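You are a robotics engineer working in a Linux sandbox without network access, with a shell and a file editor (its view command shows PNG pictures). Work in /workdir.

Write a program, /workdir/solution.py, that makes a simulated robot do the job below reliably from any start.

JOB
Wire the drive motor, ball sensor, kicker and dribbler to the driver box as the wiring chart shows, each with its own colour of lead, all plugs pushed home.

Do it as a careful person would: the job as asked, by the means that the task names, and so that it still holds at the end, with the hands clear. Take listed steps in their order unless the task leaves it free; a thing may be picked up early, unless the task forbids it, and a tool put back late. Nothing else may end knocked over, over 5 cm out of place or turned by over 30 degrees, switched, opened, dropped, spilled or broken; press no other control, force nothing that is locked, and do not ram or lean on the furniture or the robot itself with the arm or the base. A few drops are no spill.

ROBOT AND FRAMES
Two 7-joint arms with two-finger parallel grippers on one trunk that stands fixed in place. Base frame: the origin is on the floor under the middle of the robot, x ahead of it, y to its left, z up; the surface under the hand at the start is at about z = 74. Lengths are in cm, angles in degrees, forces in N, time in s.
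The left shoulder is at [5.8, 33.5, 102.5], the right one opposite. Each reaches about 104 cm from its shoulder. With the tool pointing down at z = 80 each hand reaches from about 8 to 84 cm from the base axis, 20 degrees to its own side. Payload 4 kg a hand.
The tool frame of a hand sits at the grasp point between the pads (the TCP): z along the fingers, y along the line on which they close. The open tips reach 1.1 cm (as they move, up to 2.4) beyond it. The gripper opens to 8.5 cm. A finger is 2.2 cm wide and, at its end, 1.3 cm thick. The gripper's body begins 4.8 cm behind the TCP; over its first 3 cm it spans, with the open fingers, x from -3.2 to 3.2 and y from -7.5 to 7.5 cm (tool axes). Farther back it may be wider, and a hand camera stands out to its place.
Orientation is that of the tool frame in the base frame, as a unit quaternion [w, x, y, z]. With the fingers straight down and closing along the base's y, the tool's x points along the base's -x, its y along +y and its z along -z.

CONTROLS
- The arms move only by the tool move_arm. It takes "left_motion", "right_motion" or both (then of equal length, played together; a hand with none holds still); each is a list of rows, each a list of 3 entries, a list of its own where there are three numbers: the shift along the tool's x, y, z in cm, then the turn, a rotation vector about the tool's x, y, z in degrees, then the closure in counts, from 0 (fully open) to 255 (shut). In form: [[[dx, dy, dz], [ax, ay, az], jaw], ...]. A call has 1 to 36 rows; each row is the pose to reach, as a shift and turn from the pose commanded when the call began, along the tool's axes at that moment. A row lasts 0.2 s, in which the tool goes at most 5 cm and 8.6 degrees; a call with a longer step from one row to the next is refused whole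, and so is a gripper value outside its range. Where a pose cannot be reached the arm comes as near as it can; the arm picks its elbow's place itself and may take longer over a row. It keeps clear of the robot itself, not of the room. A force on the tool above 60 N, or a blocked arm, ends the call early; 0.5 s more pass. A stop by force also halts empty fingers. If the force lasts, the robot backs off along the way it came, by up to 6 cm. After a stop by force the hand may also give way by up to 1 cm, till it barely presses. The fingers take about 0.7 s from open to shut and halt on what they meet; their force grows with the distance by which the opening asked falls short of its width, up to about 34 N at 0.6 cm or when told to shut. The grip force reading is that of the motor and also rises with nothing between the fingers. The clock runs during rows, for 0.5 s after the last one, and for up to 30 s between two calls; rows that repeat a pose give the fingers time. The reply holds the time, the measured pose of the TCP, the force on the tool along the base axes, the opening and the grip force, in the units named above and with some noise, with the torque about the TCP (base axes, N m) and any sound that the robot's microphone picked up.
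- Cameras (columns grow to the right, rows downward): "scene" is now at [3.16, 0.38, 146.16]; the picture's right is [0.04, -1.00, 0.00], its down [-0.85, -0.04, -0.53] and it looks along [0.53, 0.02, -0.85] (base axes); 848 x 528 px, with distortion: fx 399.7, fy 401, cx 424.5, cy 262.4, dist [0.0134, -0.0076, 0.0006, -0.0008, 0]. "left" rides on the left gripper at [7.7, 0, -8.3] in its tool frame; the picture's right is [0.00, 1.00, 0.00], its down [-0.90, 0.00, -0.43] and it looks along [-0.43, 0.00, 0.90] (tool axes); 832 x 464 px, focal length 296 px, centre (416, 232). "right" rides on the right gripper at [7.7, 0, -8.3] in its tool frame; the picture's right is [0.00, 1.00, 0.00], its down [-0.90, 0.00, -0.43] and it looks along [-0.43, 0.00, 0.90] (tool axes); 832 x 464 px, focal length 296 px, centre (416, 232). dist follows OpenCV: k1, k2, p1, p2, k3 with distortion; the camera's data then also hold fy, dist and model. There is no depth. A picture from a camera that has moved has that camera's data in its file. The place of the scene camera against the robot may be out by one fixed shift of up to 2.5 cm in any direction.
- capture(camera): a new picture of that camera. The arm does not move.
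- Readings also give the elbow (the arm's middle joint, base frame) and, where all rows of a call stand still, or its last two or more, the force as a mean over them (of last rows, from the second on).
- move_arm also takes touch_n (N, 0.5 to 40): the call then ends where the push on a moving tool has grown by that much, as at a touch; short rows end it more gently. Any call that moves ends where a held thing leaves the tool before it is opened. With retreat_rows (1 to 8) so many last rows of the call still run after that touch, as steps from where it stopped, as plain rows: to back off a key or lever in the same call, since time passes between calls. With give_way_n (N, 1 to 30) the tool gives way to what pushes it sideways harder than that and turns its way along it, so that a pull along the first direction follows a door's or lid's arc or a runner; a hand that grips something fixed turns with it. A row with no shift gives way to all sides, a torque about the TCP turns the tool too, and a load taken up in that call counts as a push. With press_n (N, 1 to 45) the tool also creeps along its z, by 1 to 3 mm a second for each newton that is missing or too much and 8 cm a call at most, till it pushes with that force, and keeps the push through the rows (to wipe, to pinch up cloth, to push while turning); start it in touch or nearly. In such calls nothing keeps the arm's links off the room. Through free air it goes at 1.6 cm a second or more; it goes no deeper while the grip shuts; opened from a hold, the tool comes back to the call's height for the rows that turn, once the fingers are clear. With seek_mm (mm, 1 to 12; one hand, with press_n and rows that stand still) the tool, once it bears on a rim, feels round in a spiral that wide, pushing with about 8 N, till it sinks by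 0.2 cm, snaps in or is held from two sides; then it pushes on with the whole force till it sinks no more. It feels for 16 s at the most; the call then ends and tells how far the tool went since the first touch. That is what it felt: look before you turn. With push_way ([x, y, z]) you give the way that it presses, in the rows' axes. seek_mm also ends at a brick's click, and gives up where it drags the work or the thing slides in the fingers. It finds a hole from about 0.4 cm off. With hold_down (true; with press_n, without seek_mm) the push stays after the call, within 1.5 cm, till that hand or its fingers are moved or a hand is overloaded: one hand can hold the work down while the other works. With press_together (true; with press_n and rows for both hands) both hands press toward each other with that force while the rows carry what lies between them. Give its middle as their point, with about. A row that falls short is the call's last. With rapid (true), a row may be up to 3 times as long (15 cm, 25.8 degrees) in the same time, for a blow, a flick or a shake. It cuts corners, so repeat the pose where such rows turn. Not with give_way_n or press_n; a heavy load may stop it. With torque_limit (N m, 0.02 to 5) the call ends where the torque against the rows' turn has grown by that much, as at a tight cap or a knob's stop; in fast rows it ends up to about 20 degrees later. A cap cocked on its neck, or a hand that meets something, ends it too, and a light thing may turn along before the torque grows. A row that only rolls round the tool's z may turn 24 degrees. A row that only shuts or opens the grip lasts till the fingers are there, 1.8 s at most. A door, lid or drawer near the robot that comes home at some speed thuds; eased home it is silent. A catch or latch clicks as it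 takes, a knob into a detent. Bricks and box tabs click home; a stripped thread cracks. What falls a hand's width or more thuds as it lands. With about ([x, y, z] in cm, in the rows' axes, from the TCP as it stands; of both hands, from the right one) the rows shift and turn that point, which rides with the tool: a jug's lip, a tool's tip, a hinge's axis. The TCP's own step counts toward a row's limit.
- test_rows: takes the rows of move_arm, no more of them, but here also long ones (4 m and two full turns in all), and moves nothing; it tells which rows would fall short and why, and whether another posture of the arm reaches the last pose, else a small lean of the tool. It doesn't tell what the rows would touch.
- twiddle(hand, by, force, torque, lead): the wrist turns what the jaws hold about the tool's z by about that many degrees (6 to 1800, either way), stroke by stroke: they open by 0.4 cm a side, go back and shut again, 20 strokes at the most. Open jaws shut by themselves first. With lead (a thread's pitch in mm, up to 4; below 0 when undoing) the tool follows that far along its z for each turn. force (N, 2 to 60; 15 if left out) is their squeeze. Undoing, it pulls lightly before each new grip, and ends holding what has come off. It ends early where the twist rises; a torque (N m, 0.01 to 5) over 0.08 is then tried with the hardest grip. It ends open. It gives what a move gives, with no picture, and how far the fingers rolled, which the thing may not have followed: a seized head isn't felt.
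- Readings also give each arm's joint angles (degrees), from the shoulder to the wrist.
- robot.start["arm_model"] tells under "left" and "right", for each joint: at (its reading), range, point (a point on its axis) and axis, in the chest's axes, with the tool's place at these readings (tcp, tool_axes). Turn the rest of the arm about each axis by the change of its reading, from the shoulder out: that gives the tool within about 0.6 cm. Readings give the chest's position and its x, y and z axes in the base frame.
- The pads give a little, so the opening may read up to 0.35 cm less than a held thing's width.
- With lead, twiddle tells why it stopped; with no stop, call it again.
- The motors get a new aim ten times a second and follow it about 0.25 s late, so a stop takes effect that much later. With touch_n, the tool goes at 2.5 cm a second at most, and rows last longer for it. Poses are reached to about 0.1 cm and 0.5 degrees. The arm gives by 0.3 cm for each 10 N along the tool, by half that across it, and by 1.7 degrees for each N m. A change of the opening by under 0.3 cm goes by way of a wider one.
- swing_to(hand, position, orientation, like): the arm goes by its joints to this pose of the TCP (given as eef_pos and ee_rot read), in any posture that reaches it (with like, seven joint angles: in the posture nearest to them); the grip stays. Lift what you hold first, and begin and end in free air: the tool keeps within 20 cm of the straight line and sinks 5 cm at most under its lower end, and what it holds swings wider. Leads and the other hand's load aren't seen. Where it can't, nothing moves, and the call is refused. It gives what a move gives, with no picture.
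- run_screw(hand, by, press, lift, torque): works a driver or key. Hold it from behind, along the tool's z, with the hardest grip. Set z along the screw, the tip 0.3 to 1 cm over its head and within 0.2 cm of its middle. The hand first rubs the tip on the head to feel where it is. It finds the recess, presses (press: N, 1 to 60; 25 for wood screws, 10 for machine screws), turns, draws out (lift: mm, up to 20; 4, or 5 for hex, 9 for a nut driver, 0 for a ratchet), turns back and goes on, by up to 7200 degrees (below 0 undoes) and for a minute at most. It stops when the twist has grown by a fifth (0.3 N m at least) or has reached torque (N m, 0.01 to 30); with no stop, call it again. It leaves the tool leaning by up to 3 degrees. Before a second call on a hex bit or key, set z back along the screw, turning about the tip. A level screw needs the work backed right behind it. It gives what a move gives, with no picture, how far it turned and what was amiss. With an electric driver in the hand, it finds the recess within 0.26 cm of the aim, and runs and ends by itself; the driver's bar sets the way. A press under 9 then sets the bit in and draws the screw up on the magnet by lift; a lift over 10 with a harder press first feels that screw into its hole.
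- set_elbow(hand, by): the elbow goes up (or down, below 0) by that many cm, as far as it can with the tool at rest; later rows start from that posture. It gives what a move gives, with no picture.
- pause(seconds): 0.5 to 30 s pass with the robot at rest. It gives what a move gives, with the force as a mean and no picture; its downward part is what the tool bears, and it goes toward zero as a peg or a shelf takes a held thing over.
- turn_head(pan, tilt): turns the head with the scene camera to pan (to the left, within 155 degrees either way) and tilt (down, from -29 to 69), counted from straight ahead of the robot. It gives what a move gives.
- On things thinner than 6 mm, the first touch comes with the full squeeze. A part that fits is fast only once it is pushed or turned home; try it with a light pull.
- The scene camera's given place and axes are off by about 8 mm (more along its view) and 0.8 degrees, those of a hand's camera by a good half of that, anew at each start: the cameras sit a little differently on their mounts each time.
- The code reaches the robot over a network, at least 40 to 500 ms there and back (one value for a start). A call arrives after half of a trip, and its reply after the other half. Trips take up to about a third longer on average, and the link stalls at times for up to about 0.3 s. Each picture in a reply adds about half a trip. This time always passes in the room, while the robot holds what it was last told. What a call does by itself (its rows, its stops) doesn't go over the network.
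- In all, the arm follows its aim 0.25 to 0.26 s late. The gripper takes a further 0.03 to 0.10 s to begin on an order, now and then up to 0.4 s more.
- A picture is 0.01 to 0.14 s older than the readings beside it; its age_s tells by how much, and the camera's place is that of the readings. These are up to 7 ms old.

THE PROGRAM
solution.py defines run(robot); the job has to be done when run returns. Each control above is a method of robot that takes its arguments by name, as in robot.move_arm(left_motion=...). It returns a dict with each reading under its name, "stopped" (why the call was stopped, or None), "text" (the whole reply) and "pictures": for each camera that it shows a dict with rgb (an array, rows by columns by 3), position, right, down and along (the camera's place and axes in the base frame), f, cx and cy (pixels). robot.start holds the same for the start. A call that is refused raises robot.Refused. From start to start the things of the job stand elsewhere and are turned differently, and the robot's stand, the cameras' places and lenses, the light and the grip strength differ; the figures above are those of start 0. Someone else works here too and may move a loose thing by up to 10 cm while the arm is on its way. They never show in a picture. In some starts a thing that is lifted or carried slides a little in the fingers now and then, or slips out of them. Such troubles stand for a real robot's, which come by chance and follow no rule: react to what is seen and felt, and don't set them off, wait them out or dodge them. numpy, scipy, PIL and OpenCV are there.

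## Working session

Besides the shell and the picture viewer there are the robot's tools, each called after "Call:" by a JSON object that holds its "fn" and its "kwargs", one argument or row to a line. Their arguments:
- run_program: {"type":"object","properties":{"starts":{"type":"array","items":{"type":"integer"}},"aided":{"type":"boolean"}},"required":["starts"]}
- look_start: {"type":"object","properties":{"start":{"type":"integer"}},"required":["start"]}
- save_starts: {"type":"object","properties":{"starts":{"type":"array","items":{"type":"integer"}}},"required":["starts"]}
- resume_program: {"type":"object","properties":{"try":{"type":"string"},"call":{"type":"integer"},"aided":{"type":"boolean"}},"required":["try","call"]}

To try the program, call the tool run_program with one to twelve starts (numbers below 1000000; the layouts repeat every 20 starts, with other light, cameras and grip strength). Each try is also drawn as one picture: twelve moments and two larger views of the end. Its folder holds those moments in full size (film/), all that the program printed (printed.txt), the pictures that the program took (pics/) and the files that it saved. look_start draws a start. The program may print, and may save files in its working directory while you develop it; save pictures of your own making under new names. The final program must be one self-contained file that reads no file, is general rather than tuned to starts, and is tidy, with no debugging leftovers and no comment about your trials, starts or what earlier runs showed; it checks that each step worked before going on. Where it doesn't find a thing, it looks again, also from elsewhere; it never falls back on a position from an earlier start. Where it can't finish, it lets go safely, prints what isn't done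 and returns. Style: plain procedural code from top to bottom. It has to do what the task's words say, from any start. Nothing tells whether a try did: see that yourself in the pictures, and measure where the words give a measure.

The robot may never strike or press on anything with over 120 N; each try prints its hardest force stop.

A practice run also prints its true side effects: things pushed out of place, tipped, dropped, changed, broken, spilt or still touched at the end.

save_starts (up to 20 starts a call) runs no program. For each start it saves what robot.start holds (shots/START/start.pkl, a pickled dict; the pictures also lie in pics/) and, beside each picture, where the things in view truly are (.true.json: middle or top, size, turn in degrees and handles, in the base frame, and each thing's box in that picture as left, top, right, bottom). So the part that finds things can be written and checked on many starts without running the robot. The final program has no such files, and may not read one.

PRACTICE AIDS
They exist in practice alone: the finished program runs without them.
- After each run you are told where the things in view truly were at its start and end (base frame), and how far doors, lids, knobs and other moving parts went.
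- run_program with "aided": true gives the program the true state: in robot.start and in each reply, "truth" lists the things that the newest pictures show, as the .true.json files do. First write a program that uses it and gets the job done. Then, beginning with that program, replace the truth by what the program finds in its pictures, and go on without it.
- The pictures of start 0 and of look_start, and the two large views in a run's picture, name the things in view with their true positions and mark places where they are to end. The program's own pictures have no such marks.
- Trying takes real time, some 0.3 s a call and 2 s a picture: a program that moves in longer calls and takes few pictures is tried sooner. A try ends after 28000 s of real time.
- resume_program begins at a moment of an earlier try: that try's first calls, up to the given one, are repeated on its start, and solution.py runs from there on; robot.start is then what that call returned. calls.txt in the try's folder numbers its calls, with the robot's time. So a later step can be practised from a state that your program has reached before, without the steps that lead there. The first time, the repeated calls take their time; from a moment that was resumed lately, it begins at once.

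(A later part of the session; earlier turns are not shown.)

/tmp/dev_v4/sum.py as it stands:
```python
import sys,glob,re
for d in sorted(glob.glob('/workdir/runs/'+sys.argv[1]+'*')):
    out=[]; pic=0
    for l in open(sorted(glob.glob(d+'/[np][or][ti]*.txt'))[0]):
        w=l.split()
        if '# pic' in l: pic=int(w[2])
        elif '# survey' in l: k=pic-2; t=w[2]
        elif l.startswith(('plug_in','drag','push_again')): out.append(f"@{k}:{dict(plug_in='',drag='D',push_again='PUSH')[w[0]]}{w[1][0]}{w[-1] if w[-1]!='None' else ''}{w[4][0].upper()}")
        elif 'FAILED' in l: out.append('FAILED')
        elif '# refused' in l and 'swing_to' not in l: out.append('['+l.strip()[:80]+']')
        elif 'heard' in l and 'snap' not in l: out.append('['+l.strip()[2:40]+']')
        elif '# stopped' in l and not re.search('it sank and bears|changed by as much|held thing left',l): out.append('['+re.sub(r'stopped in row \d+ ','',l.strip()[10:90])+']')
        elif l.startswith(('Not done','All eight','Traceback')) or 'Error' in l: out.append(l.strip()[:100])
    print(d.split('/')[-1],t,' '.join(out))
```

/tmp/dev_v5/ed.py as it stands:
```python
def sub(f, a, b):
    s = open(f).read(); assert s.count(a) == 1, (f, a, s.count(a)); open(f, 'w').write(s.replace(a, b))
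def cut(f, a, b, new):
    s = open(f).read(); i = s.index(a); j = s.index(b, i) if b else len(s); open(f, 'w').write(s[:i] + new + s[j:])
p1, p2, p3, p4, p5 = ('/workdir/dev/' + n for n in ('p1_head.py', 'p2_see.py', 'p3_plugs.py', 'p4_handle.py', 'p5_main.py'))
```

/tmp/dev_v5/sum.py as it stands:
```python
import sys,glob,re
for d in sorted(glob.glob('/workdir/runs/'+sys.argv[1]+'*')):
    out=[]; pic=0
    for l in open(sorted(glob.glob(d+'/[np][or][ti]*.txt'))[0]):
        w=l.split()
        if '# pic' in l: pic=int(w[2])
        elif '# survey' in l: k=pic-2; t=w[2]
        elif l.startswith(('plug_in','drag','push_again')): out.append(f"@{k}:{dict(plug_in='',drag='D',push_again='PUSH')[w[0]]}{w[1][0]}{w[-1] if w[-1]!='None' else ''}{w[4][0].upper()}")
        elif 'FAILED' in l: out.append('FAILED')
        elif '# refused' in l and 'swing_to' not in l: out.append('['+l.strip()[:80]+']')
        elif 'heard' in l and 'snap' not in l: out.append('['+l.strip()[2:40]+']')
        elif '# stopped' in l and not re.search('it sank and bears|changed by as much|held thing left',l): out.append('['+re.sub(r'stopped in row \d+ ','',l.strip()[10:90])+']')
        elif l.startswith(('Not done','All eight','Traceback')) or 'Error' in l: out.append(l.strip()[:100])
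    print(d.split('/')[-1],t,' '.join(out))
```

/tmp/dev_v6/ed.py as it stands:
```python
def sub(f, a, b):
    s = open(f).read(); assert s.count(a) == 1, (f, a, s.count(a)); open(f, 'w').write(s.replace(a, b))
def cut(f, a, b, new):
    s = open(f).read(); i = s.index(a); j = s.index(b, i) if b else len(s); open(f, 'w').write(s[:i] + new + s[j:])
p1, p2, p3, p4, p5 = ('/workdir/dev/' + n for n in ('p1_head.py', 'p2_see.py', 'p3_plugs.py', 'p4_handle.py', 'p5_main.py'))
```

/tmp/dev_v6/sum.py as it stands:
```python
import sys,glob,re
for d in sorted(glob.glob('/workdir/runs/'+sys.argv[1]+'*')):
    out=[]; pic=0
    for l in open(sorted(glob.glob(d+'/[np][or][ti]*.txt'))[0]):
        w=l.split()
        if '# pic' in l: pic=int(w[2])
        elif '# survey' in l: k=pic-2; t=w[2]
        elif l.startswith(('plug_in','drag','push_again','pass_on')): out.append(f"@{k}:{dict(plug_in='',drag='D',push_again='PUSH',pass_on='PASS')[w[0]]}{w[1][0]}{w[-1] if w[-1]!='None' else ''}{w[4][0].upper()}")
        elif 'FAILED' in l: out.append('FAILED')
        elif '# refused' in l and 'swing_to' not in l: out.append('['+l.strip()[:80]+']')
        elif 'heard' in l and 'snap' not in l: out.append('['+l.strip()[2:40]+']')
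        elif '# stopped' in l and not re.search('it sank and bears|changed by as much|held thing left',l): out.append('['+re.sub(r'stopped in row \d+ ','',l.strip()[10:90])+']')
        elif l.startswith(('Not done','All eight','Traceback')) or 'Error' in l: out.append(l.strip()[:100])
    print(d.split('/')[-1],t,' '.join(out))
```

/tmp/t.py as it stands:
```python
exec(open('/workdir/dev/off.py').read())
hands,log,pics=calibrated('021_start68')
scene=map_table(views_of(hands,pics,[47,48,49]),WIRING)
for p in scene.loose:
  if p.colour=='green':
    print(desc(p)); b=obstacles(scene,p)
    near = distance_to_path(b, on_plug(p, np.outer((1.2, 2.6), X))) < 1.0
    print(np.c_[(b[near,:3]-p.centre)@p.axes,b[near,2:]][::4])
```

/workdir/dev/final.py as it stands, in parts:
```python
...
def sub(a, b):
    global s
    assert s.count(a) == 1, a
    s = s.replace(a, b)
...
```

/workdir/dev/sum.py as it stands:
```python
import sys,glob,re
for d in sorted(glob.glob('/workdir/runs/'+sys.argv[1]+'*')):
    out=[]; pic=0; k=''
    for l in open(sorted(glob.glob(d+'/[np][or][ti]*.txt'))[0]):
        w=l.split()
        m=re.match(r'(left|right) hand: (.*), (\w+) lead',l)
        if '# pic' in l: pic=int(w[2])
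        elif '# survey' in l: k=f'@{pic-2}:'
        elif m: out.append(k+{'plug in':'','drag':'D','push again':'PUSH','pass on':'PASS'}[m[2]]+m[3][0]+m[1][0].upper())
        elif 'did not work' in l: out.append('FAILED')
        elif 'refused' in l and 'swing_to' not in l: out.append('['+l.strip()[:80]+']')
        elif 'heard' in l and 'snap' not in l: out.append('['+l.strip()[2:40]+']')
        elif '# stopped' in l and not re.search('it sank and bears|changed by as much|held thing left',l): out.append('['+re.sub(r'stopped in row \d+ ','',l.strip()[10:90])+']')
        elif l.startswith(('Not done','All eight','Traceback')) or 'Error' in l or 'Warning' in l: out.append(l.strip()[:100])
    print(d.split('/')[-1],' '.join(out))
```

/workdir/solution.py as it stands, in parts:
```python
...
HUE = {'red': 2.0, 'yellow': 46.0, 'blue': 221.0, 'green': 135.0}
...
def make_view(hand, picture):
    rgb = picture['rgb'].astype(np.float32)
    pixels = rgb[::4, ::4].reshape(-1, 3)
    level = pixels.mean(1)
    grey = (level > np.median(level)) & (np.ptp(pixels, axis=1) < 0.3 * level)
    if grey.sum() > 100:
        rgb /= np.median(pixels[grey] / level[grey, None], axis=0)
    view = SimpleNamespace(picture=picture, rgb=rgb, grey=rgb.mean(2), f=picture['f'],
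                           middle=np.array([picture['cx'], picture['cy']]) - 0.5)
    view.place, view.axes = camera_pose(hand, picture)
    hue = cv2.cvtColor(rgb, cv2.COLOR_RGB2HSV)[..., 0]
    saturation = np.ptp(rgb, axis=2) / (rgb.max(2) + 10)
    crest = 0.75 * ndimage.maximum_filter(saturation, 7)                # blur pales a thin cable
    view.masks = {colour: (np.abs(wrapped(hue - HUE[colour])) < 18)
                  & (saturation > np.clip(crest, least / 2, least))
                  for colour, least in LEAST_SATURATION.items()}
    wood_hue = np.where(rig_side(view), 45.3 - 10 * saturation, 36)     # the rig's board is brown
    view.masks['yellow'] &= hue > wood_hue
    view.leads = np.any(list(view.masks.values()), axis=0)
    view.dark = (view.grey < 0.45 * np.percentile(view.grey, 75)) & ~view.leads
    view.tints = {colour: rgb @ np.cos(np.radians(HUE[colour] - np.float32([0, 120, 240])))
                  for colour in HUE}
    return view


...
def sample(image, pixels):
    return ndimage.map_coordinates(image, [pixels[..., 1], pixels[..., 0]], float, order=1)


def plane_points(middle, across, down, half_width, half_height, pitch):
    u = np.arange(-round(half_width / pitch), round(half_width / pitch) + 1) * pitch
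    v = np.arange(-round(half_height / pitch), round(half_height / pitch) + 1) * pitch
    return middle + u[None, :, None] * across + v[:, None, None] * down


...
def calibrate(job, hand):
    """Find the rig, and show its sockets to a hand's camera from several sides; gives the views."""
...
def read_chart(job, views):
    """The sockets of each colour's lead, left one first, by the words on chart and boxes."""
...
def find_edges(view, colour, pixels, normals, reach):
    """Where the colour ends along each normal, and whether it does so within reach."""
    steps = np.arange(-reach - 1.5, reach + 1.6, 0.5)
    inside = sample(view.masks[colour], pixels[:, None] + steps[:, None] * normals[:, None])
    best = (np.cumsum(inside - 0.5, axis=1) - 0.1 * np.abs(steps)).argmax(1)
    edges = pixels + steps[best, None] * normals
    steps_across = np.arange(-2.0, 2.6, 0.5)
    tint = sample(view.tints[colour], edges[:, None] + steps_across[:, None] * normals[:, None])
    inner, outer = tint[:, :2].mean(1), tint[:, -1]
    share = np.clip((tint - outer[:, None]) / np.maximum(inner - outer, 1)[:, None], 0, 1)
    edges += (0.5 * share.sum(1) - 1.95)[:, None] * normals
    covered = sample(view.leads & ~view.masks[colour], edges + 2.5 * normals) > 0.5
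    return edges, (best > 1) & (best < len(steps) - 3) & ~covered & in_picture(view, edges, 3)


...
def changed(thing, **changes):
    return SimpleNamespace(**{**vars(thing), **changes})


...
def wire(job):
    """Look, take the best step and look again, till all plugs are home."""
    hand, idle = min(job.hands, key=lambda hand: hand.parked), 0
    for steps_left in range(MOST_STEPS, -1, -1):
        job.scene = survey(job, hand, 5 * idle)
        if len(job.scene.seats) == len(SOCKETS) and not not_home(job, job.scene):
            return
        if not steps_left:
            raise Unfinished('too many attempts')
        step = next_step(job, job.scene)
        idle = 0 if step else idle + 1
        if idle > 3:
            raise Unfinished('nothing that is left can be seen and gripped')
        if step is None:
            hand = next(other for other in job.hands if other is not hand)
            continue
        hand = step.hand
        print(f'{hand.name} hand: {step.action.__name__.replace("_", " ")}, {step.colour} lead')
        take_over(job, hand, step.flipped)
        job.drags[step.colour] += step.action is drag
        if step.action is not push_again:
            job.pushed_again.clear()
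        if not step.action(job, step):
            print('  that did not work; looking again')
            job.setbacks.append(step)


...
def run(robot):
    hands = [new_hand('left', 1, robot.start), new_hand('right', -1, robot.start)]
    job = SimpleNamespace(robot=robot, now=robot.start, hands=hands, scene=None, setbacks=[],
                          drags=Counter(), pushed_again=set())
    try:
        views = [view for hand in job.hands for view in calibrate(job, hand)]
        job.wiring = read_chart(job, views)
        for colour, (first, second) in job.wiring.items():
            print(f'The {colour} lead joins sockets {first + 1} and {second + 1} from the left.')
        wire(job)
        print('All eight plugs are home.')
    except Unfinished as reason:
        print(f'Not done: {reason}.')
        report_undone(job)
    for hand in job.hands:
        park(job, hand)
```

Call:
{"fn": "run_program", "kwargs": {
  "starts": [100,101,102,103,104,105,106,107,108,109]
}}

```text
start 100: the program ran to its end; ended at 1323 s after 472 calls; force stops 0; side effects: none; picture: runs/025_start100/film.png
truly, at the start (base frame, cm): red lead middle [32.9, 18.1, 74.3]; red plug middle [31.0, 5.3, 74.7], turned 102.0 degrees; red plug middle [36.2, 5.6, 74.7], turned 50.0 degrees; yellow lead middle [39.9, -27.3, 74.4]; yellow plug middle [41.5, -14.2, 74.7], turned -110.0 degrees; yellow plug middle [46.5, -15.8, 74.7], turned 178.0 degrees; blue lead middle [45.1, 20.0, 74.3]; blue plug middle [46.4, 7.1, 74.7], turned -179.0 degrees; blue plug middle [51.4, 8.6, 74.7], turned 164.0 degrees; green lead middle [40.6, -13.1, 74.3]; green plug middle [40.4, -0.1, 74.7], turned 121.0 degrees; green plug middle [45.5, -1.1, 74.7], turned 90.0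 degrees; wiring chart middle [74.7, -3.2, 87.3], turned -88.0 degrees
truly, at the end (base frame, cm): red lead middle [42.3, 15.9, 76.4]; red plug middle [52.5, 1.8, 78.4], turned -9.0 degrees; red plug middle [52.5, 30.0, 78.4], turned 1.0 degrees; yellow lead middle [41.3, 6.0, 75.8]; yellow plug middle [52.8, 17.0, 78.3], turned -12.0 degrees; yellow plug middle [52.8, -5.4, 78.3], turned 60.0 degrees; blue lead middle [43.7, -5.8, 76.2]; blue plug middle [52.5, -17.0, 78.4], turned -27.0 degrees; blue plug middle [52.5, 5.5, 78.3], turned -49.0 degrees; green lead middle [42.3, -15.8, 76.3]; green plug middle [52.6, -1.8, 78.4], turned 163.0 degrees; green plug middle [52.5, -30.0, 78.4], turned 179.0 degrees
left camera set on the sockets to 0.07 px
right camera set on the sockets to 0.06 px
The red lead joins sockets 1 and 4 from the left.
The yellow lead joins sockets 2 and 6 from the left.
The blue lead joins sockets 3 and 7 from the left.
The green lead joins sockets 5 and 8 from the left.
left hand: drag, blue lead
left hand: drag, red lead
left hand: plug in, yellow lead
left hand: drag, yellow lead
left hand: plug in, yellow lead
right hand: drag, green lead
left hand: plug in, blue lead
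left hand: drag, blue lead
left hand: plug in, blue lead
left hand: plug in, red lead
left hand: plug in, red lead
right hand: plug in, green lead
right hand: plug in, green lead
All eight plugs are home.

start 101: the program ran to its end; ended at 1402 s after 502 calls; force stops 0; side effects: none; picture: runs/025_start101/film.png
truly, at the start (base frame, cm): red lead middle [38.9, 20.9, 74.3]; red plug middle [42.1, 8.4, 74.7], turned 125.0 degrees; red plug middle [46.8, 10.6, 74.7], turned 72.0 degrees; yellow lead middle [41.2, -17.5, 74.3]; yellow plug middle [44.4, -4.3, 74.7], turned 3.0 degrees; yellow plug middle [48.7, -7.2, 74.7], turned -105.0 degrees; blue lead middle [61.0, 21.7, 74.3]; blue plug middle [57.1, 9.8, 74.7], turned 80.0 degrees; blue plug middle [62.1, 8.5, 74.7], turned 87.0 degrees; green lead middle [42.6, -31.0, 74.4]; green plug middle [39.6, -17.5, 74.7], turned -86.0 degrees; green plug middle [47.3, -19.2, 74.7], turned -96.0 degrees
truly, at the end (base frame, cm): red lead middle [52.2, 10.8, 76.3]; red plug middle [62.5, -3.2, 78.4], turned -25.0 degrees; red plug middle [62.6, 25.0, 78.3], turned -25.0 degrees; yellow lead middle [52.0, -1.2, 76.1]; yellow plug middle [62.8, 12.0, 78.3], turned 27.0 degrees; yellow plug middle [62.8, -10.4, 78.3], turned 70.0 degrees; blue lead middle [52.0, -7.9, 76.2]; blue plug middle [62.5, -21.9, 78.4], turned 3.0 degrees; blue plug middle [62.6, 0.4, 78.3], turned 1.0 degrees; green lead middle [52.3, -21.0, 76.3]; green plug middle [62.5, -6.8, 78.4], turned -163.0 degrees; green plug middle [62.6, -35.0, 78.3], turned 6.0 degrees
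left camera set on the sockets to 0.08 px
right camera set on the sockets to 0.09 px
The red lead joins sockets 1 and 4 from the left.
The yellow lead joins sockets 2 and 6 from the left.
The blue lead joins sockets 3 and 7 from the left.
The green lead joins sockets 5 and 8 from the left.
left hand: drag, red lead
right hand: drag, green lead
left hand: drag, blue lead
left hand: drag, blue lead
left hand: plug in, yellow lead
left hand: plug in, yellow lead
left hand: plug in, blue lead
right hand: plug in, blue lead
left hand: plug in, red lead
left hand: plug in, red lead
right hand: plug in, green lead
right hand: drag, green lead
right hand: plug in, green lead
right hand: push again, green lead
All eight plugs are home.

start 102: the program ran to its end; ended at 1301 s after 526 calls; force stops 0; side effects: none; picture: runs/025_start102/film.png
truly, at the start (base frame, cm): red lead middle [28.7, 18.9, 74.3]; red plug middle [23.3, 7.1, 74.7], turned 86.0 degrees; red plug middle [28.4, 5.9, 74.7], turned 34.0 degrees; yellow lead middle [42.5, -18.3, 74.3]; yellow plug middle [33.2, -9.2, 74.7], turned -58.0 degrees; yellow plug middle [37.3, -6.1, 74.7], turned -19.0 degrees; blue lead middle [43.6, 27.9, 74.3]; blue plug middle [38.4, 16.0, 74.7], turned 151.0 degrees; blue plug middle [43.4, 14.9, 74.7], turned 135.0 degrees; green lead middle [29.8, -13.7, 74.3]; green plug middle [25.2, -1.7, 74.7], turned 124.0 degrees; green plug middle [30.3, -0.6, 74.7], turned 88.0 degrees; wiring chart middle [72.6, -0.7, 87.3], turned -82.0 degrees
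truly, at the end (base frame, cm): red lead middle [39.7, 21.3, 76.0]; red plug middle [47.5, 35.0, 78.4], turned 15.0 degrees; red plug middle [47.5, 6.8, 78.3], turned -1.0 degrees; yellow lead middle [37.5, 12.7, 76.1]; yellow plug middle [47.8, 22.0, 78.3], turned -75.0 degrees; yellow plug middle [47.8, -0.4, 78.3], turned -71.0 degrees; blue lead middle [36.9, -0.4, 75.7]; blue plug middle [47.5, -12.0, 78.3], turned -58.0 degrees; blue plug middle [47.5, 10.4, 78.4], turned -12.0 degrees; green lead middle [37.3, -10.7, 76.4]; green plug middle [47.5, 3.2, 78.4], turned 150.0 degrees; green plug middle [47.5, -25.0, 78.4], turned 180.0 degrees
left camera set on the sockets to 0.08 px
right camera set on the sockets to 0.07 px
The red lead joins sockets 1 and 4 from the left.
The yellow lead joins sockets 2 and 6 from the left.
The blue lead joins sockets 3 and 7 from the left.
The green lead joins sockets 5 and 8 from the left.
left hand: drag, blue lead
left hand: drag, green lead
left hand: drag, red lead
right hand: plug in, yellow lead
right hand: plug in, yellow lead
left hand: plug in, blue lead
left hand: drag, blue lead
left hand: drag, blue lead
left hand: drag, blue lead
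left hand: plug in, blue lead
left hand: plug in, red lead
left hand: plug in, red lead
right hand: plug in, green lead
left hand: plug in, green lead
All eight plugs are home.

start 103: the program did not end by itself; ended at 206 s after 84 calls; force stops 0; side effects: none; picture: runs/025_start103/film.png
truly, at the start (base frame, cm): red lead middle [40.5, 6.0, 74.3]; red plug middle [41.1, -7.0, 74.7], turned -99.0 degrees; red plug middle [46.0, -5.8, 74.7], turned 123.0 degrees; yellow lead middle [60.4, -28.4, 74.3]; yellow plug middle [55.4, -16.5, 74.7], turned -80.0 degrees; yellow plug middle [60.4, -15.0, 74.7], turned 39.0 degrees; blue lead middle [49.5, 7.8, 74.3]; blue plug middle [53.1, -4.6, 74.7], turned -66.0 degrees; blue plug middle [57.8, -2.2, 74.7], turned 151.0 degrees; green lead middle [44.7, -29.7, 74.3]; green plug middle [41.5, -17.1, 74.7], turned 175.0 degrees; green plug middle [46.7, -16.9, 74.7], turned 108.0 degrees
truly, at the end (base frame, cm): red lead middle [40.5, 6.0, 74.3]; red plug middle [41.1, -7.0, 74.7], turned -99.0 degrees; red plug middle [46.0, -5.8, 74.7], turned 123.0 degrees; yellow lead middle [49.4, -53.6, 74.3]; yellow plug middle [48.1, -41.6, 74.7], turned -88.0 degrees; yellow plug middle [57.6, -41.0, 74.7], turned 56.0 degrees; blue lead middle [49.5, 7.8, 74.3]; blue plug middle [53.1, -4.6, 74.7], turned -66.0 degrees; blue plug middle [57.8, -2.2, 74.7], turned 151.0 degrees; green lead middle [44.7, -29.7, 74.3]; green plug middle [41.5, -17.1, 74.7], turned 175.0 degrees; green plug middle [46.7, -16.9, 74.7], turned 108.0 degrees
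left camera set on the sockets to 0.05 px
right camera set on the sockets to 0.09 px
The red lead joins sockets 1 and 4 from the left.
The yellow lead joins sockets 2 and 6 from the left.
The blue lead joins sockets 3 and 7 from the left.
The green lead joins sockets 5 and 8 from the left.
right hand: drag, yellow lead

start 104: the program ran to its end; ended at 1434 s after 563 calls; force stops 0; side effects: none; picture: runs/025_start104/film.png
truly, at the start (base frame, cm): red lead middle [26.7, 21.1, 74.3]; red plug middle [25.7, 8.1, 74.7], turned 106.0 degrees; red plug middle [30.8, 8.8, 74.7], turned 54.0 degrees; yellow lead middle [43.2, -28.4, 74.3]; yellow plug middle [39.5, -15.7, 74.7], turned -93.0 degrees; yellow plug middle [44.7, -15.2, 74.7], turned -81.0 degrees; blue lead middle [42.0, 15.1, 74.3]; blue plug middle [36.3, 3.4, 74.7], turned 149.0 degrees; blue plug middle [41.3, 2.1, 74.7], turned 132.0 degrees; green lead middle [35.5, -35.0, 74.3]; green plug middle [32.6, -22.4, 74.7], turned 173.0 degrees; green plug middle [37.8, -22.3, 74.7], turned 107.0 degrees; wiring chart middle [71.7, -8.5, 87.3], turned -80.0 degrees
truly, at the end (base frame, cm): red lead middle [37.3, 10.9, 76.4]; red plug middle [47.5, -3.2, 78.4], turned -16.0 degrees; red plug middle [47.5, 25.0, 78.4], turned 13.0 degrees; yellow lead middle [36.2, 0.5, 76.0]; yellow plug middle [47.8, 12.0, 78.3], turned -49.0 degrees; yellow plug middle [47.8, -10.4, 78.3], turned 103.0 degrees; blue lead middle [36.2, -10.6, 76.0]; blue plug middle [47.5, -22.0, 78.4], turned -57.0 degrees; blue plug middle [47.6, 0.4, 78.3], turned 84.0 degrees; green lead middle [37.3, -20.9, 76.4]; green plug middle [47.5, -6.8, 78.4], turned 167.0 degrees; green plug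 middle [47.6, -35.0, 78.3], turned -172.0 degrees
left camera set on the sockets to 0.07 px
right camera set on the sockets to 0.09 px
The red lead joins sockets 1 and 4 from the left.
The yellow lead joins sockets 2 and 6 from the left.
The blue lead joins sockets 3 and 7 from the left.
The green lead joins sockets 5 and 8 from the left.
right hand: drag, red lead
right hand: drag, green lead
right hand: drag, yellow lead
right hand: drag, yellow lead
left hand: plug in, blue lead
left hand: plug in, blue lead
right hand: drag, yellow lead
right hand: plug in, yellow lead
left hand: plug in, red lead
right hand: plug in, yellow lead
  that did not work; looking again
left hand: plug in, yellow lead
left hand: plug in, red lead
right hand: drag, green lead
right hand: plug in, green lead
left hand: plug in, green lead
All eight plugs are home.

start 105: the program ran to its end; ended at 1082 s after 453 calls; force stops 0; side effects: none; picture: runs/025_start105/film.png
truly, at the start (base frame, cm): red lead middle [38.5, 28.2, 74.3]; red plug middle [32.4, 16.8, 74.7], turned 82.0 degrees; red plug middle [37.3, 15.3, 74.7], turned 30.0 degrees; yellow lead middle [49.3, -19.9, 74.3]; yellow plug middle [42.5, -8.6, 74.7], turned -78.0 degrees; yellow plug middle [47.4, -6.8, 74.7], turned -66.0 degrees; blue lead middle [53.5, 30.4, 74.3]; blue plug middle [46.0, 19.7, 74.7], turned 140.0 degrees; blue plug middle [50.8, 17.6, 74.7], turned 123.0 degrees; green lead middle [33.2, -12.8, 74.3]; green plug middle [33.8, 0.2, 74.7], turned 158.0 degrees; green plug middle [38.8, -1.1, 74.7], turned 91.0 degrees
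truly, at the end (base frame, cm): red lead middle [47.3, 20.9, 76.4]; red plug middle [57.5, 6.8, 78.4], turned -2.0 degrees; red plug middle [57.5, 35.0, 78.3], turned -9.0 degrees; yellow lead middle [47.4, 7.5, 76.2]; yellow plug middle [57.7, 22.0, 78.3], turned -93.0 degrees; yellow plug middle [57.8, -0.4, 78.3], turned -79.0 degrees; blue lead middle [46.8, 1.1, 76.3]; blue plug middle [57.5, -11.9, 78.4], turned -58.0 degrees; blue plug middle [57.5, 10.4, 78.4], turned -32.0 degrees; green lead middle [47.3, -10.9, 76.4]; green plug middle [57.5, 3.2, 78.4], turned -147.0 degrees; green plug middle [57.5, -25.0, 78.4], turned 163.0 degrees
left camera set on the sockets to 0.07 px
right camera set on the sockets to 0.06 px
The red lead joins sockets 1 and 4 from the left.
The yellow lead joins sockets 2 and 6 from the left.
The blue lead joins sockets 3 and 7 from the left.
The green lead joins sockets 5 and 8 from the left.
left hand: drag, blue lead
right hand: drag, green lead
left hand: drag, red lead
  that did not work; looking again
left hand: drag, red lead
right hand: plug in, yellow lead
right hand: plug in, yellow lead
left hand: plug in, blue lead
left hand: plug in, blue lead
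right hand: plug in, green lead
right hand: plug in, green lead
left hand: plug in, red lead
left hand: plug in, red lead
All eight plugs are home.

start 106: the program ran to its end; ended at 1394 s after 556 calls; force stops 0; side effects: none; picture: runs/025_start106/film.png
truly, at the start (base frame, cm): red lead middle [35.0, 26.3, 74.3]; red plug middle [25.0, 18.0, 74.7], turned -152.0 degrees; red plug middle [29.1, 14.8, 74.7], turned 37.0 degrees; yellow lead middle [34.9, -13.2, 74.4]; yellow plug middle [40.3, -1.1, 74.7], turned -45.0 degrees; yellow plug middle [44.5, -4.2, 74.7], turned -38.0 degrees; blue lead middle [30.7, 13.9, 74.3]; blue plug middle [29.2, 0.9, 74.7], turned 114.0 degrees; blue plug middle [34.3, 2.0, 74.7], turned 13.0 degrees; green lead middle [29.1, -24.3, 74.3]; green plug middle [24.9, -12.0, 74.7], turned 174.0 degrees; green plug middle [30.1, -11.3, 74.7], turned 108.0 degrees
truly, at the end (base frame, cm): red lead middle [37.2, 15.9, 76.4]; red plug middle [47.5, 1.8, 78.4], turned 16.0 degrees; red plug middle [47.5, 30.0, 78.4], turned 22.0 degrees; yellow lead middle [36.4, 5.4, 76.0]; yellow plug middle [47.8, 17.0, 78.3], turned -103.0 degrees; yellow plug middle [47.8, -5.4, 78.3], turned -77.0 degrees; blue lead middle [36.2, -5.2, 75.9]; blue plug middle [47.6, -17.0, 78.3], turned -174.0 degrees; blue plug middle [47.5, 5.4, 78.3], turned -10.0 degrees; green lead middle [37.3, -15.9, 76.4]; green plug middle [47.5, -1.8, 78.4], turned -179.0 degrees; green plug middle [47.5, -30.0, 78.4], turned 171.0 degrees
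left camera set on the sockets to 0.08 px
right camera set on the sockets to 0.06 px
The red lead joins sockets 1 and 4 from the left.
The yellow lead joins sockets 2 and 6 from the left.
The blue lead joins sockets 3 and 7 from the left.
The green lead joins sockets 5 and 8 from the left.
right hand: drag, yellow lead
left hand: drag, green lead
left hand: drag, green lead
right hand: drag, yellow lead
left hand: plug in, blue lead
left hand: plug in, blue lead
left hand: drag, red lead
right hand: plug in, yellow lead
right hand: drag, yellow lead
right hand: plug in, yellow lead
left hand: plug in, red lead
right hand: plug in, red lead
right hand: plug in, green lead
left hand: plug in, green lead
left hand: push again, blue lead
All eight plugs are home.

start 107: the program ran to its end; ended at 1449 s after 485 calls; force stops 0; side effects: none; picture: runs/025_start107/film.png
truly, at the start (base frame, cm): red lead middle [30.8, 26.4, 74.3]; red plug middle [26.1, 14.4, 74.7], turned 89.0 degrees; red plug middle [31.2, 13.5, 74.7], turned 37.0 degrees; yellow lead middle [38.0, -13.3, 74.3]; yellow plug middle [37.9, -0.1, 74.7], turned -117.0 degrees; yellow plug middle [43.0, -1.1, 74.7], turned -101.0 degrees; blue lead middle [48.5, 31.1, 74.3]; blue plug middle [41.0, 20.6, 74.7], turned 83.0 degrees; blue plug middle [45.7, 18.3, 74.7], turned 70.0 degrees; green lead middle [34.2, -4.8, 74.3]; green plug middle [32.1, 5.9, 74.7], turned -149.0 degrees; green plug middle [36.7, 8.3, 74.7], turned 61.0 degrees; wiring chart middle [79.0, 4.2, 87.3], turned -88.0 degrees
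truly, at the end (base frame, cm): red lead middle [47.6, 26.9, 77.2]; red plug middle [52.5, 11.9, 78.4], turned 23.0 degrees; red plug middle [52.5, 40.0, 78.4], turned 24.0 degrees; yellow lead middle [43.0, 12.0, 76.0]; yellow plug middle [52.7, 27.0, 78.3], turned -40.0 degrees; yellow plug middle [52.8, 4.6, 78.3], turned -31.0 degrees; blue lead middle [43.6, 0.5, 76.4]; blue plug middle [52.5, -7.0, 78.3], turned 30.0 degrees; blue plug middle [52.5, 15.3, 78.3], turned 47.0 degrees; green lead middle [45.2, -3.8, 77.4]; green plug middle [52.5, 8.2, 78.4], turned -171.0 degrees; green plug middle [52.5, -19.9, 78.4], turned 162.0 degrees
left camera set on the sockets to 0.09 px
right camera set on the sockets to 0.07 px
The red lead joins sockets 1 and 4 from the left.
The yellow lead joins sockets 2 and 6 from the left.
The blue lead joins sockets 3 and 7 from the left.
The green lead joins sockets 5 and 8 from the left.
left hand: drag, blue lead
left hand: drag, green lead
left hand: drag, red lead
left hand: drag, yellow lead
left hand: plug in, yellow lead
left hand: plug in, yellow lead
left hand: plug in, blue lead
right hand: plug in, blue lead
right hand: plug in, green lead
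right hand: drag, green lead
right hand: drag, green lead
right hand: plug in, green lead
right hand: plug in, red lead
left hand: plug in, red lead
All eight plugs are home.

start 108: the simulator could not run this start; take another

start 109: the program ran to its end; ended at 1301 s after 503 calls; force stops 0; side effects: none; picture: runs/025_start109/film.png
truly, at the start (base frame, cm): red lead middle [27.1, 19.5, 74.3]; red plug middle [27.3, 6.5, 74.7], turned 111.0 degrees; red plug middle [32.4, 7.6, 74.7], turned 59.0 degrees; yellow lead middle [49.0, -14.3, 74.3]; yellow plug middle [42.5, -3.4, 74.7], turned -75.0 degrees; yellow plug middle [47.2, -1.0, 74.7], turned 116.0 degrees; blue lead middle [51.5, 34.8, 74.3]; blue plug middle [47.6, 23.7, 74.7], turned -18.0 degrees; blue plug middle [52.2, 21.3, 74.7], turned 138.0 degrees; green lead middle [45.5, -25.1, 74.3]; green plug middle [41.7, -12.7, 74.7], turned 177.0 degrees; green plug middle [46.9, -12.2, 74.7], turned -99.0 degrees; wiring chart middle [80.8, 12.7, 87.3], turned -90.0 degrees
truly, at the end (base frame, cm): red lead middle [42.4, 20.9, 76.5]; red plug middle [52.5, 6.8, 78.4], turned 38.0 degrees; red plug middle [52.5, 35.0, 78.4], turned -7.0 degrees; yellow lead middle [41.3, 10.5, 75.7]; yellow plug middle [52.8, 22.0, 78.3], turned -92.0 degrees; yellow plug middle [52.8, -0.4, 78.3], turned -5.0 degrees; blue lead middle [44.5, -2.1, 77.0]; blue plug middle [52.5, -12.0, 78.4], turned -45.0 degrees; blue plug middle [52.6, 10.4, 78.3], turned -79.0 degrees; green lead middle [45.3, -10.6, 76.7]; green plug middle [52.6, -25.0, 78.3], turned -107.0 degrees; green plug middle [52.5, 3.2, 78.4], turned -163.0 degrees
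left camera set on the sockets to 0.07 px
right camera set on the sockets to 0.07 px
The red lead joins sockets 1 and 4 from the left.
The yellow lead joins sockets 2 and 6 from the left.
The blue lead joins sockets 3 and 7 from the left.
The green lead joins sockets 5 and 8 from the left.
left hand: drag, blue lead
left hand: drag, red lead
right hand: drag, green lead
right hand: plug in, yellow lead
right hand: plug in, yellow lead
right hand: drag, green lead
right hand: drag, green lead
left hand: plug in, blue lead
left hand: plug in, blue lead
left hand: plug in, green lead
right hand: plug in, green lead
right hand: plug in, red lead
right hand: drag, red lead
left hand: plug in, red lead
All eight plugs are home.
```

```bash
cd /workdir; python3 dev/sum.py 025
```

```text
025_start100 DbL DrL yL DyL yL DgR bL DbL bL rL rL gR gR All eight plugs are home.
025_start101 DrL DgR DbL DbL yL yL bL bR rL rL gR DgR gR PUSHgR All eight plugs are home.
025_start102 DbL DgL DrL yR yR bL DbL DbL DbL bL rL rL gR gL All eight plugs are home.
025_start103 DyR
025_start104 DrR DgR DyR DyR bL bL DyR yR rL yR FAILED yL rL DgR gR gL All eight plugs are home.
025_start105 DbL DgR DrL FAILED DrL yR yR bL bL gR gR rL rL All eight plugs are home.
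025_start106 DyR DgL DgL DyR bL bL DrL yR DyR yR rL rR gR gL PUSHbL All eight plugs are home.
025_start107 DbL DgL DrL DyL yL yL bL bR gR DgR DgR gR rR rL All eight plugs are home.
025_start108 DyR DgR bR
025_start109 DbL DrL DgR yR yR DgR DgR bL bL gL gR rR DrR rL All eight plugs are home.
```

```bash
cd /workdir; for s in 103 108; do ls -la runs/025_start$s | head -20; tail -4 runs/025_start$s/calls.txt; tail -5 runs/025_start$s/printed.txt; ls runs/025_start$s/pics | tail -3; done; free -m; nproc; df -h /workdir /tmp; cat /sys/fs/cgroup/memory.max /sys/fs/cgroup/memory.peak /sys/fs/cgroup/memory.events 2>/dev/null; dmesg 2>/dev/null | tail -5; du -sh runs; ps aux --sort=-rss | head -5 | cut -c1-160
```

```text
total 1460
drwxr-xr-x   4 agent agent    4096 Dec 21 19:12 .
drwxr-xr-x 101 agent agent    4096 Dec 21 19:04 ..
-rw-r--r--   1 agent agent    1615 Jan  1  1970 calls.txt
drwxr-xr-x   2 agent agent    4096 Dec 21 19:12 film
-rw-r--r--   1 agent agent 1387423 Jan  1  1970 film.png
drwxr-xr-x   2 agent agent    4096 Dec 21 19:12 pics
-rw-r--r--   1 agent agent     321 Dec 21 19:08 printed.txt
-rw-r--r--   1 agent agent   81220 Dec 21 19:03 solution.py
81 201.8 s move_arm
82 201.9 s capture
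83 205.4 s move_arm
84 205.5 s capture
The red lead joins sockets 1 and 4 from the left.
The yellow lead joins sockets 2 and 6 from the left.
The blue lead joins sockets 3 and 7 from the left.
The green lead joins sockets 5 and 8 from the left.
right hand: drag, yellow lead
103_right.png
105_right.json
105_right.png
total 100
drwxr-xr-x   4 agent agent  4096 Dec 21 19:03 .
drwxr-xr-x 101 agent agent  4096 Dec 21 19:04 ..
drwxr-xr-x   2 agent agent  4096 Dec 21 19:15 .link
drwxr-xr-x   2 agent agent  4096 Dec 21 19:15 pics
-rw-r--r--   1 agent agent   381 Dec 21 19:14 printed.txt
-rw-r--r--   1 agent agent 81220 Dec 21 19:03 solution.py
The blue lead joins sockets 3 and 7 from the left.
The green lead joins sockets 5 and 8 from the left.
right hand: drag, yellow lead
right hand: drag, green lead
right hand: plug in, blue lead
138_right.png
143_right.json
143_right.png
               total        used        free      shared  buff/cache   available
Mem:            3991         405        3568          13         270        3586
Swap:              0           0           0
2
Filesystem      Size  Used Avail Use% Mounted on
/dev/vda        252G  5.2G   76G   7% /
/dev/vda        252G  5.2G   76G   7% /
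3.6G	runs
USER       PID %CPU %MEM    VSZ   RSS TTY      STAT START   TIME COMMAND
root         1  1.3  0.3  67564 13280 ?        S<Ll 16:31   2:36 /process_api --firecracker-init --addr 0.0.0.0:2024 --max-ws-buffer-size 32768 --block-local-co
agent     6116  0.0  0.1   7112  4180 ?        R    19:50   0:00 ps aux --sort=-rss
agent     1180  0.0  0.0   5784  3284 ?        Ss   16:35   0:00 bash /dev/fd/3tail: cannot open 'runs/025_start108/calls.txt' for reading: No such file or directory
```

```bash
cd /workdir; grep -n "\.rgb\|tints\|setbacks\|failed\." dev/p[1-5]_*.py | cut -c1-150; python3 - <<'E'
exec(open('dev/ed.py').read())
sub(p2,"""    if grey.sum() > 100:
        rgb /= np.median(pixels[grey] / level[grey, None], axis=0)
    view = SimpleNamespace(picture=picture, rgb=rgb, grey=rgb.mean(2), f=picture['f'],
""","""    cast = np.median(pixels[grey] / level[grey, None], axis=0) if grey.sum() > 100 else np.ones(3)
    rgb /= cast
    view = SimpleNamespace(picture=picture, cast=cast, grey=rgb.mean(2), f=picture['f'],
""")
sub(p2,"""    view.tints = {colour: rgb @ np.cos(np.radians(HUE[colour] - np.float32([0, 120, 240])))
                  for colour in HUE}
""","")
sub(p2,"""def plane_points(""",'''def tint_at(view, colour, pixels):
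    """How strongly this colour shows at these pixels."""
    weights = np.cos(np.radians(HUE[colour] - np.array([0, 120, 240]))) / view.cast
    return sum(weight * sample(view.picture['rgb'][..., channel], pixels)
               for channel, weight in enumerate(weights))


def plane_points(''')
sub(p3,"sample(view.tints[colour], edges[:, None]","tint_at(view, colour, edges[:, None]")
sub(p5,"job.setbacks.append(step)","job.setbacks.append(changed(step, scene=None))")
sub(p5,"""    views = [view for hand in job.hands for view in calibrate(job, hand)]
    job.wiring = read_chart(job, views)
""","""    job.wiring = read_chart(job, [view for hand in job.hands for view in calibrate(job, hand)])
""")
E
sed -i 's/^tracemalloc.start()/tracemalloc.start()/' /tmp/t.py; python3 /tmp/t.py | head -6; python3 dev/plan.py 021_start61@39 024_start74@15 | cut -c1-150; python3 dev/final.py; cp solution.py dev/final_v2.txt; rm -rf runs/025_start108/.link; ls runs | head -30 | tr '\n' ' '
```

```text
dev/p2_see.py:31:    view.tints = {colour: rgb @ np.cos(np.radians(HUE[colour] - np.float32([0, 120, 240])))
dev/p3_plugs.py:35:    tint = sample(view.tints[colour], edges[:, None] + steps_across[:, None] * normals[:, None])
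dev/p5_main.py:42:            2.5 + 0.7 * (failed.hand is hand) + 0.7 * (failed.socket == step.socket)
dev/p5_main.py:43:            for failed in job.setbacks if np.linalg.norm(grip.place - failed.grip.place) < 2.5))
dev/p5_main.py:156:            job.setbacks.append(step)
dev/p5_main.py:173:    job = SimpleNamespace(robot=robot, now=robot.start, hands=hands, scene=None, setbacks=[],
base rss 95
make_view kept 4 peak 28 MB  2.2 s
views kept 30 peak 48 MB  1.0 s
map kept 0 peak 11 MB  3.5 s
map4 kept 0 peak 12 MB  4.7 s
  # order ['blue', 'yellow', 'red', 'green'] [('yellow', 'green'), ('green', 'yellow')]
  # order ['blue', 'green', 'red'] []
021_start61@39 [63.99 -4.97 74.02] 4.0 4.8 s
    plug_in blue left True 2 17.8 [-7.14 34.94  2.65] [-68.04  10.97   0.  ] [-1.6   5.4   6.25]  
  # order ['blue', 'yellow', 'red', 'green'] [('yellow', 'green'), ('green', 'yellow')]
024_start74@15 [ 54.04 -10.    74.1 ] 2.7 6.1 s
    drag red right True None 2.7 [-27.2   29.09   2.37] [68.17  0.    0.  ] [-21.2   39.48   2.37] 8 0.0
1751 lines
002_start0 003_start0 004_start0 005_start0 006_start0 007_start13 007_start3 008_start13 008_start17 008_start3 008_start9 009_start0 010_start0 011_start0 011_start2 011_start4 011_start5 011_start6 011_start7 012_start6 013_start0 013_start1 013_start3 013_start5 013_start6 013_start9 014_start1 015_start1 016_start1 016_start10 
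```

```bash
cd /workdir; (setsid nohup bash -c 'for i in $(seq 400); do free -m | awk "NR==2{printf \"%s \", \$7}"; ps -eo rss --sort=-rss | sed -n 2p; sleep 10; done' > /tmp/mem.txt 2>&1 &)
```

```text
(no output)
```

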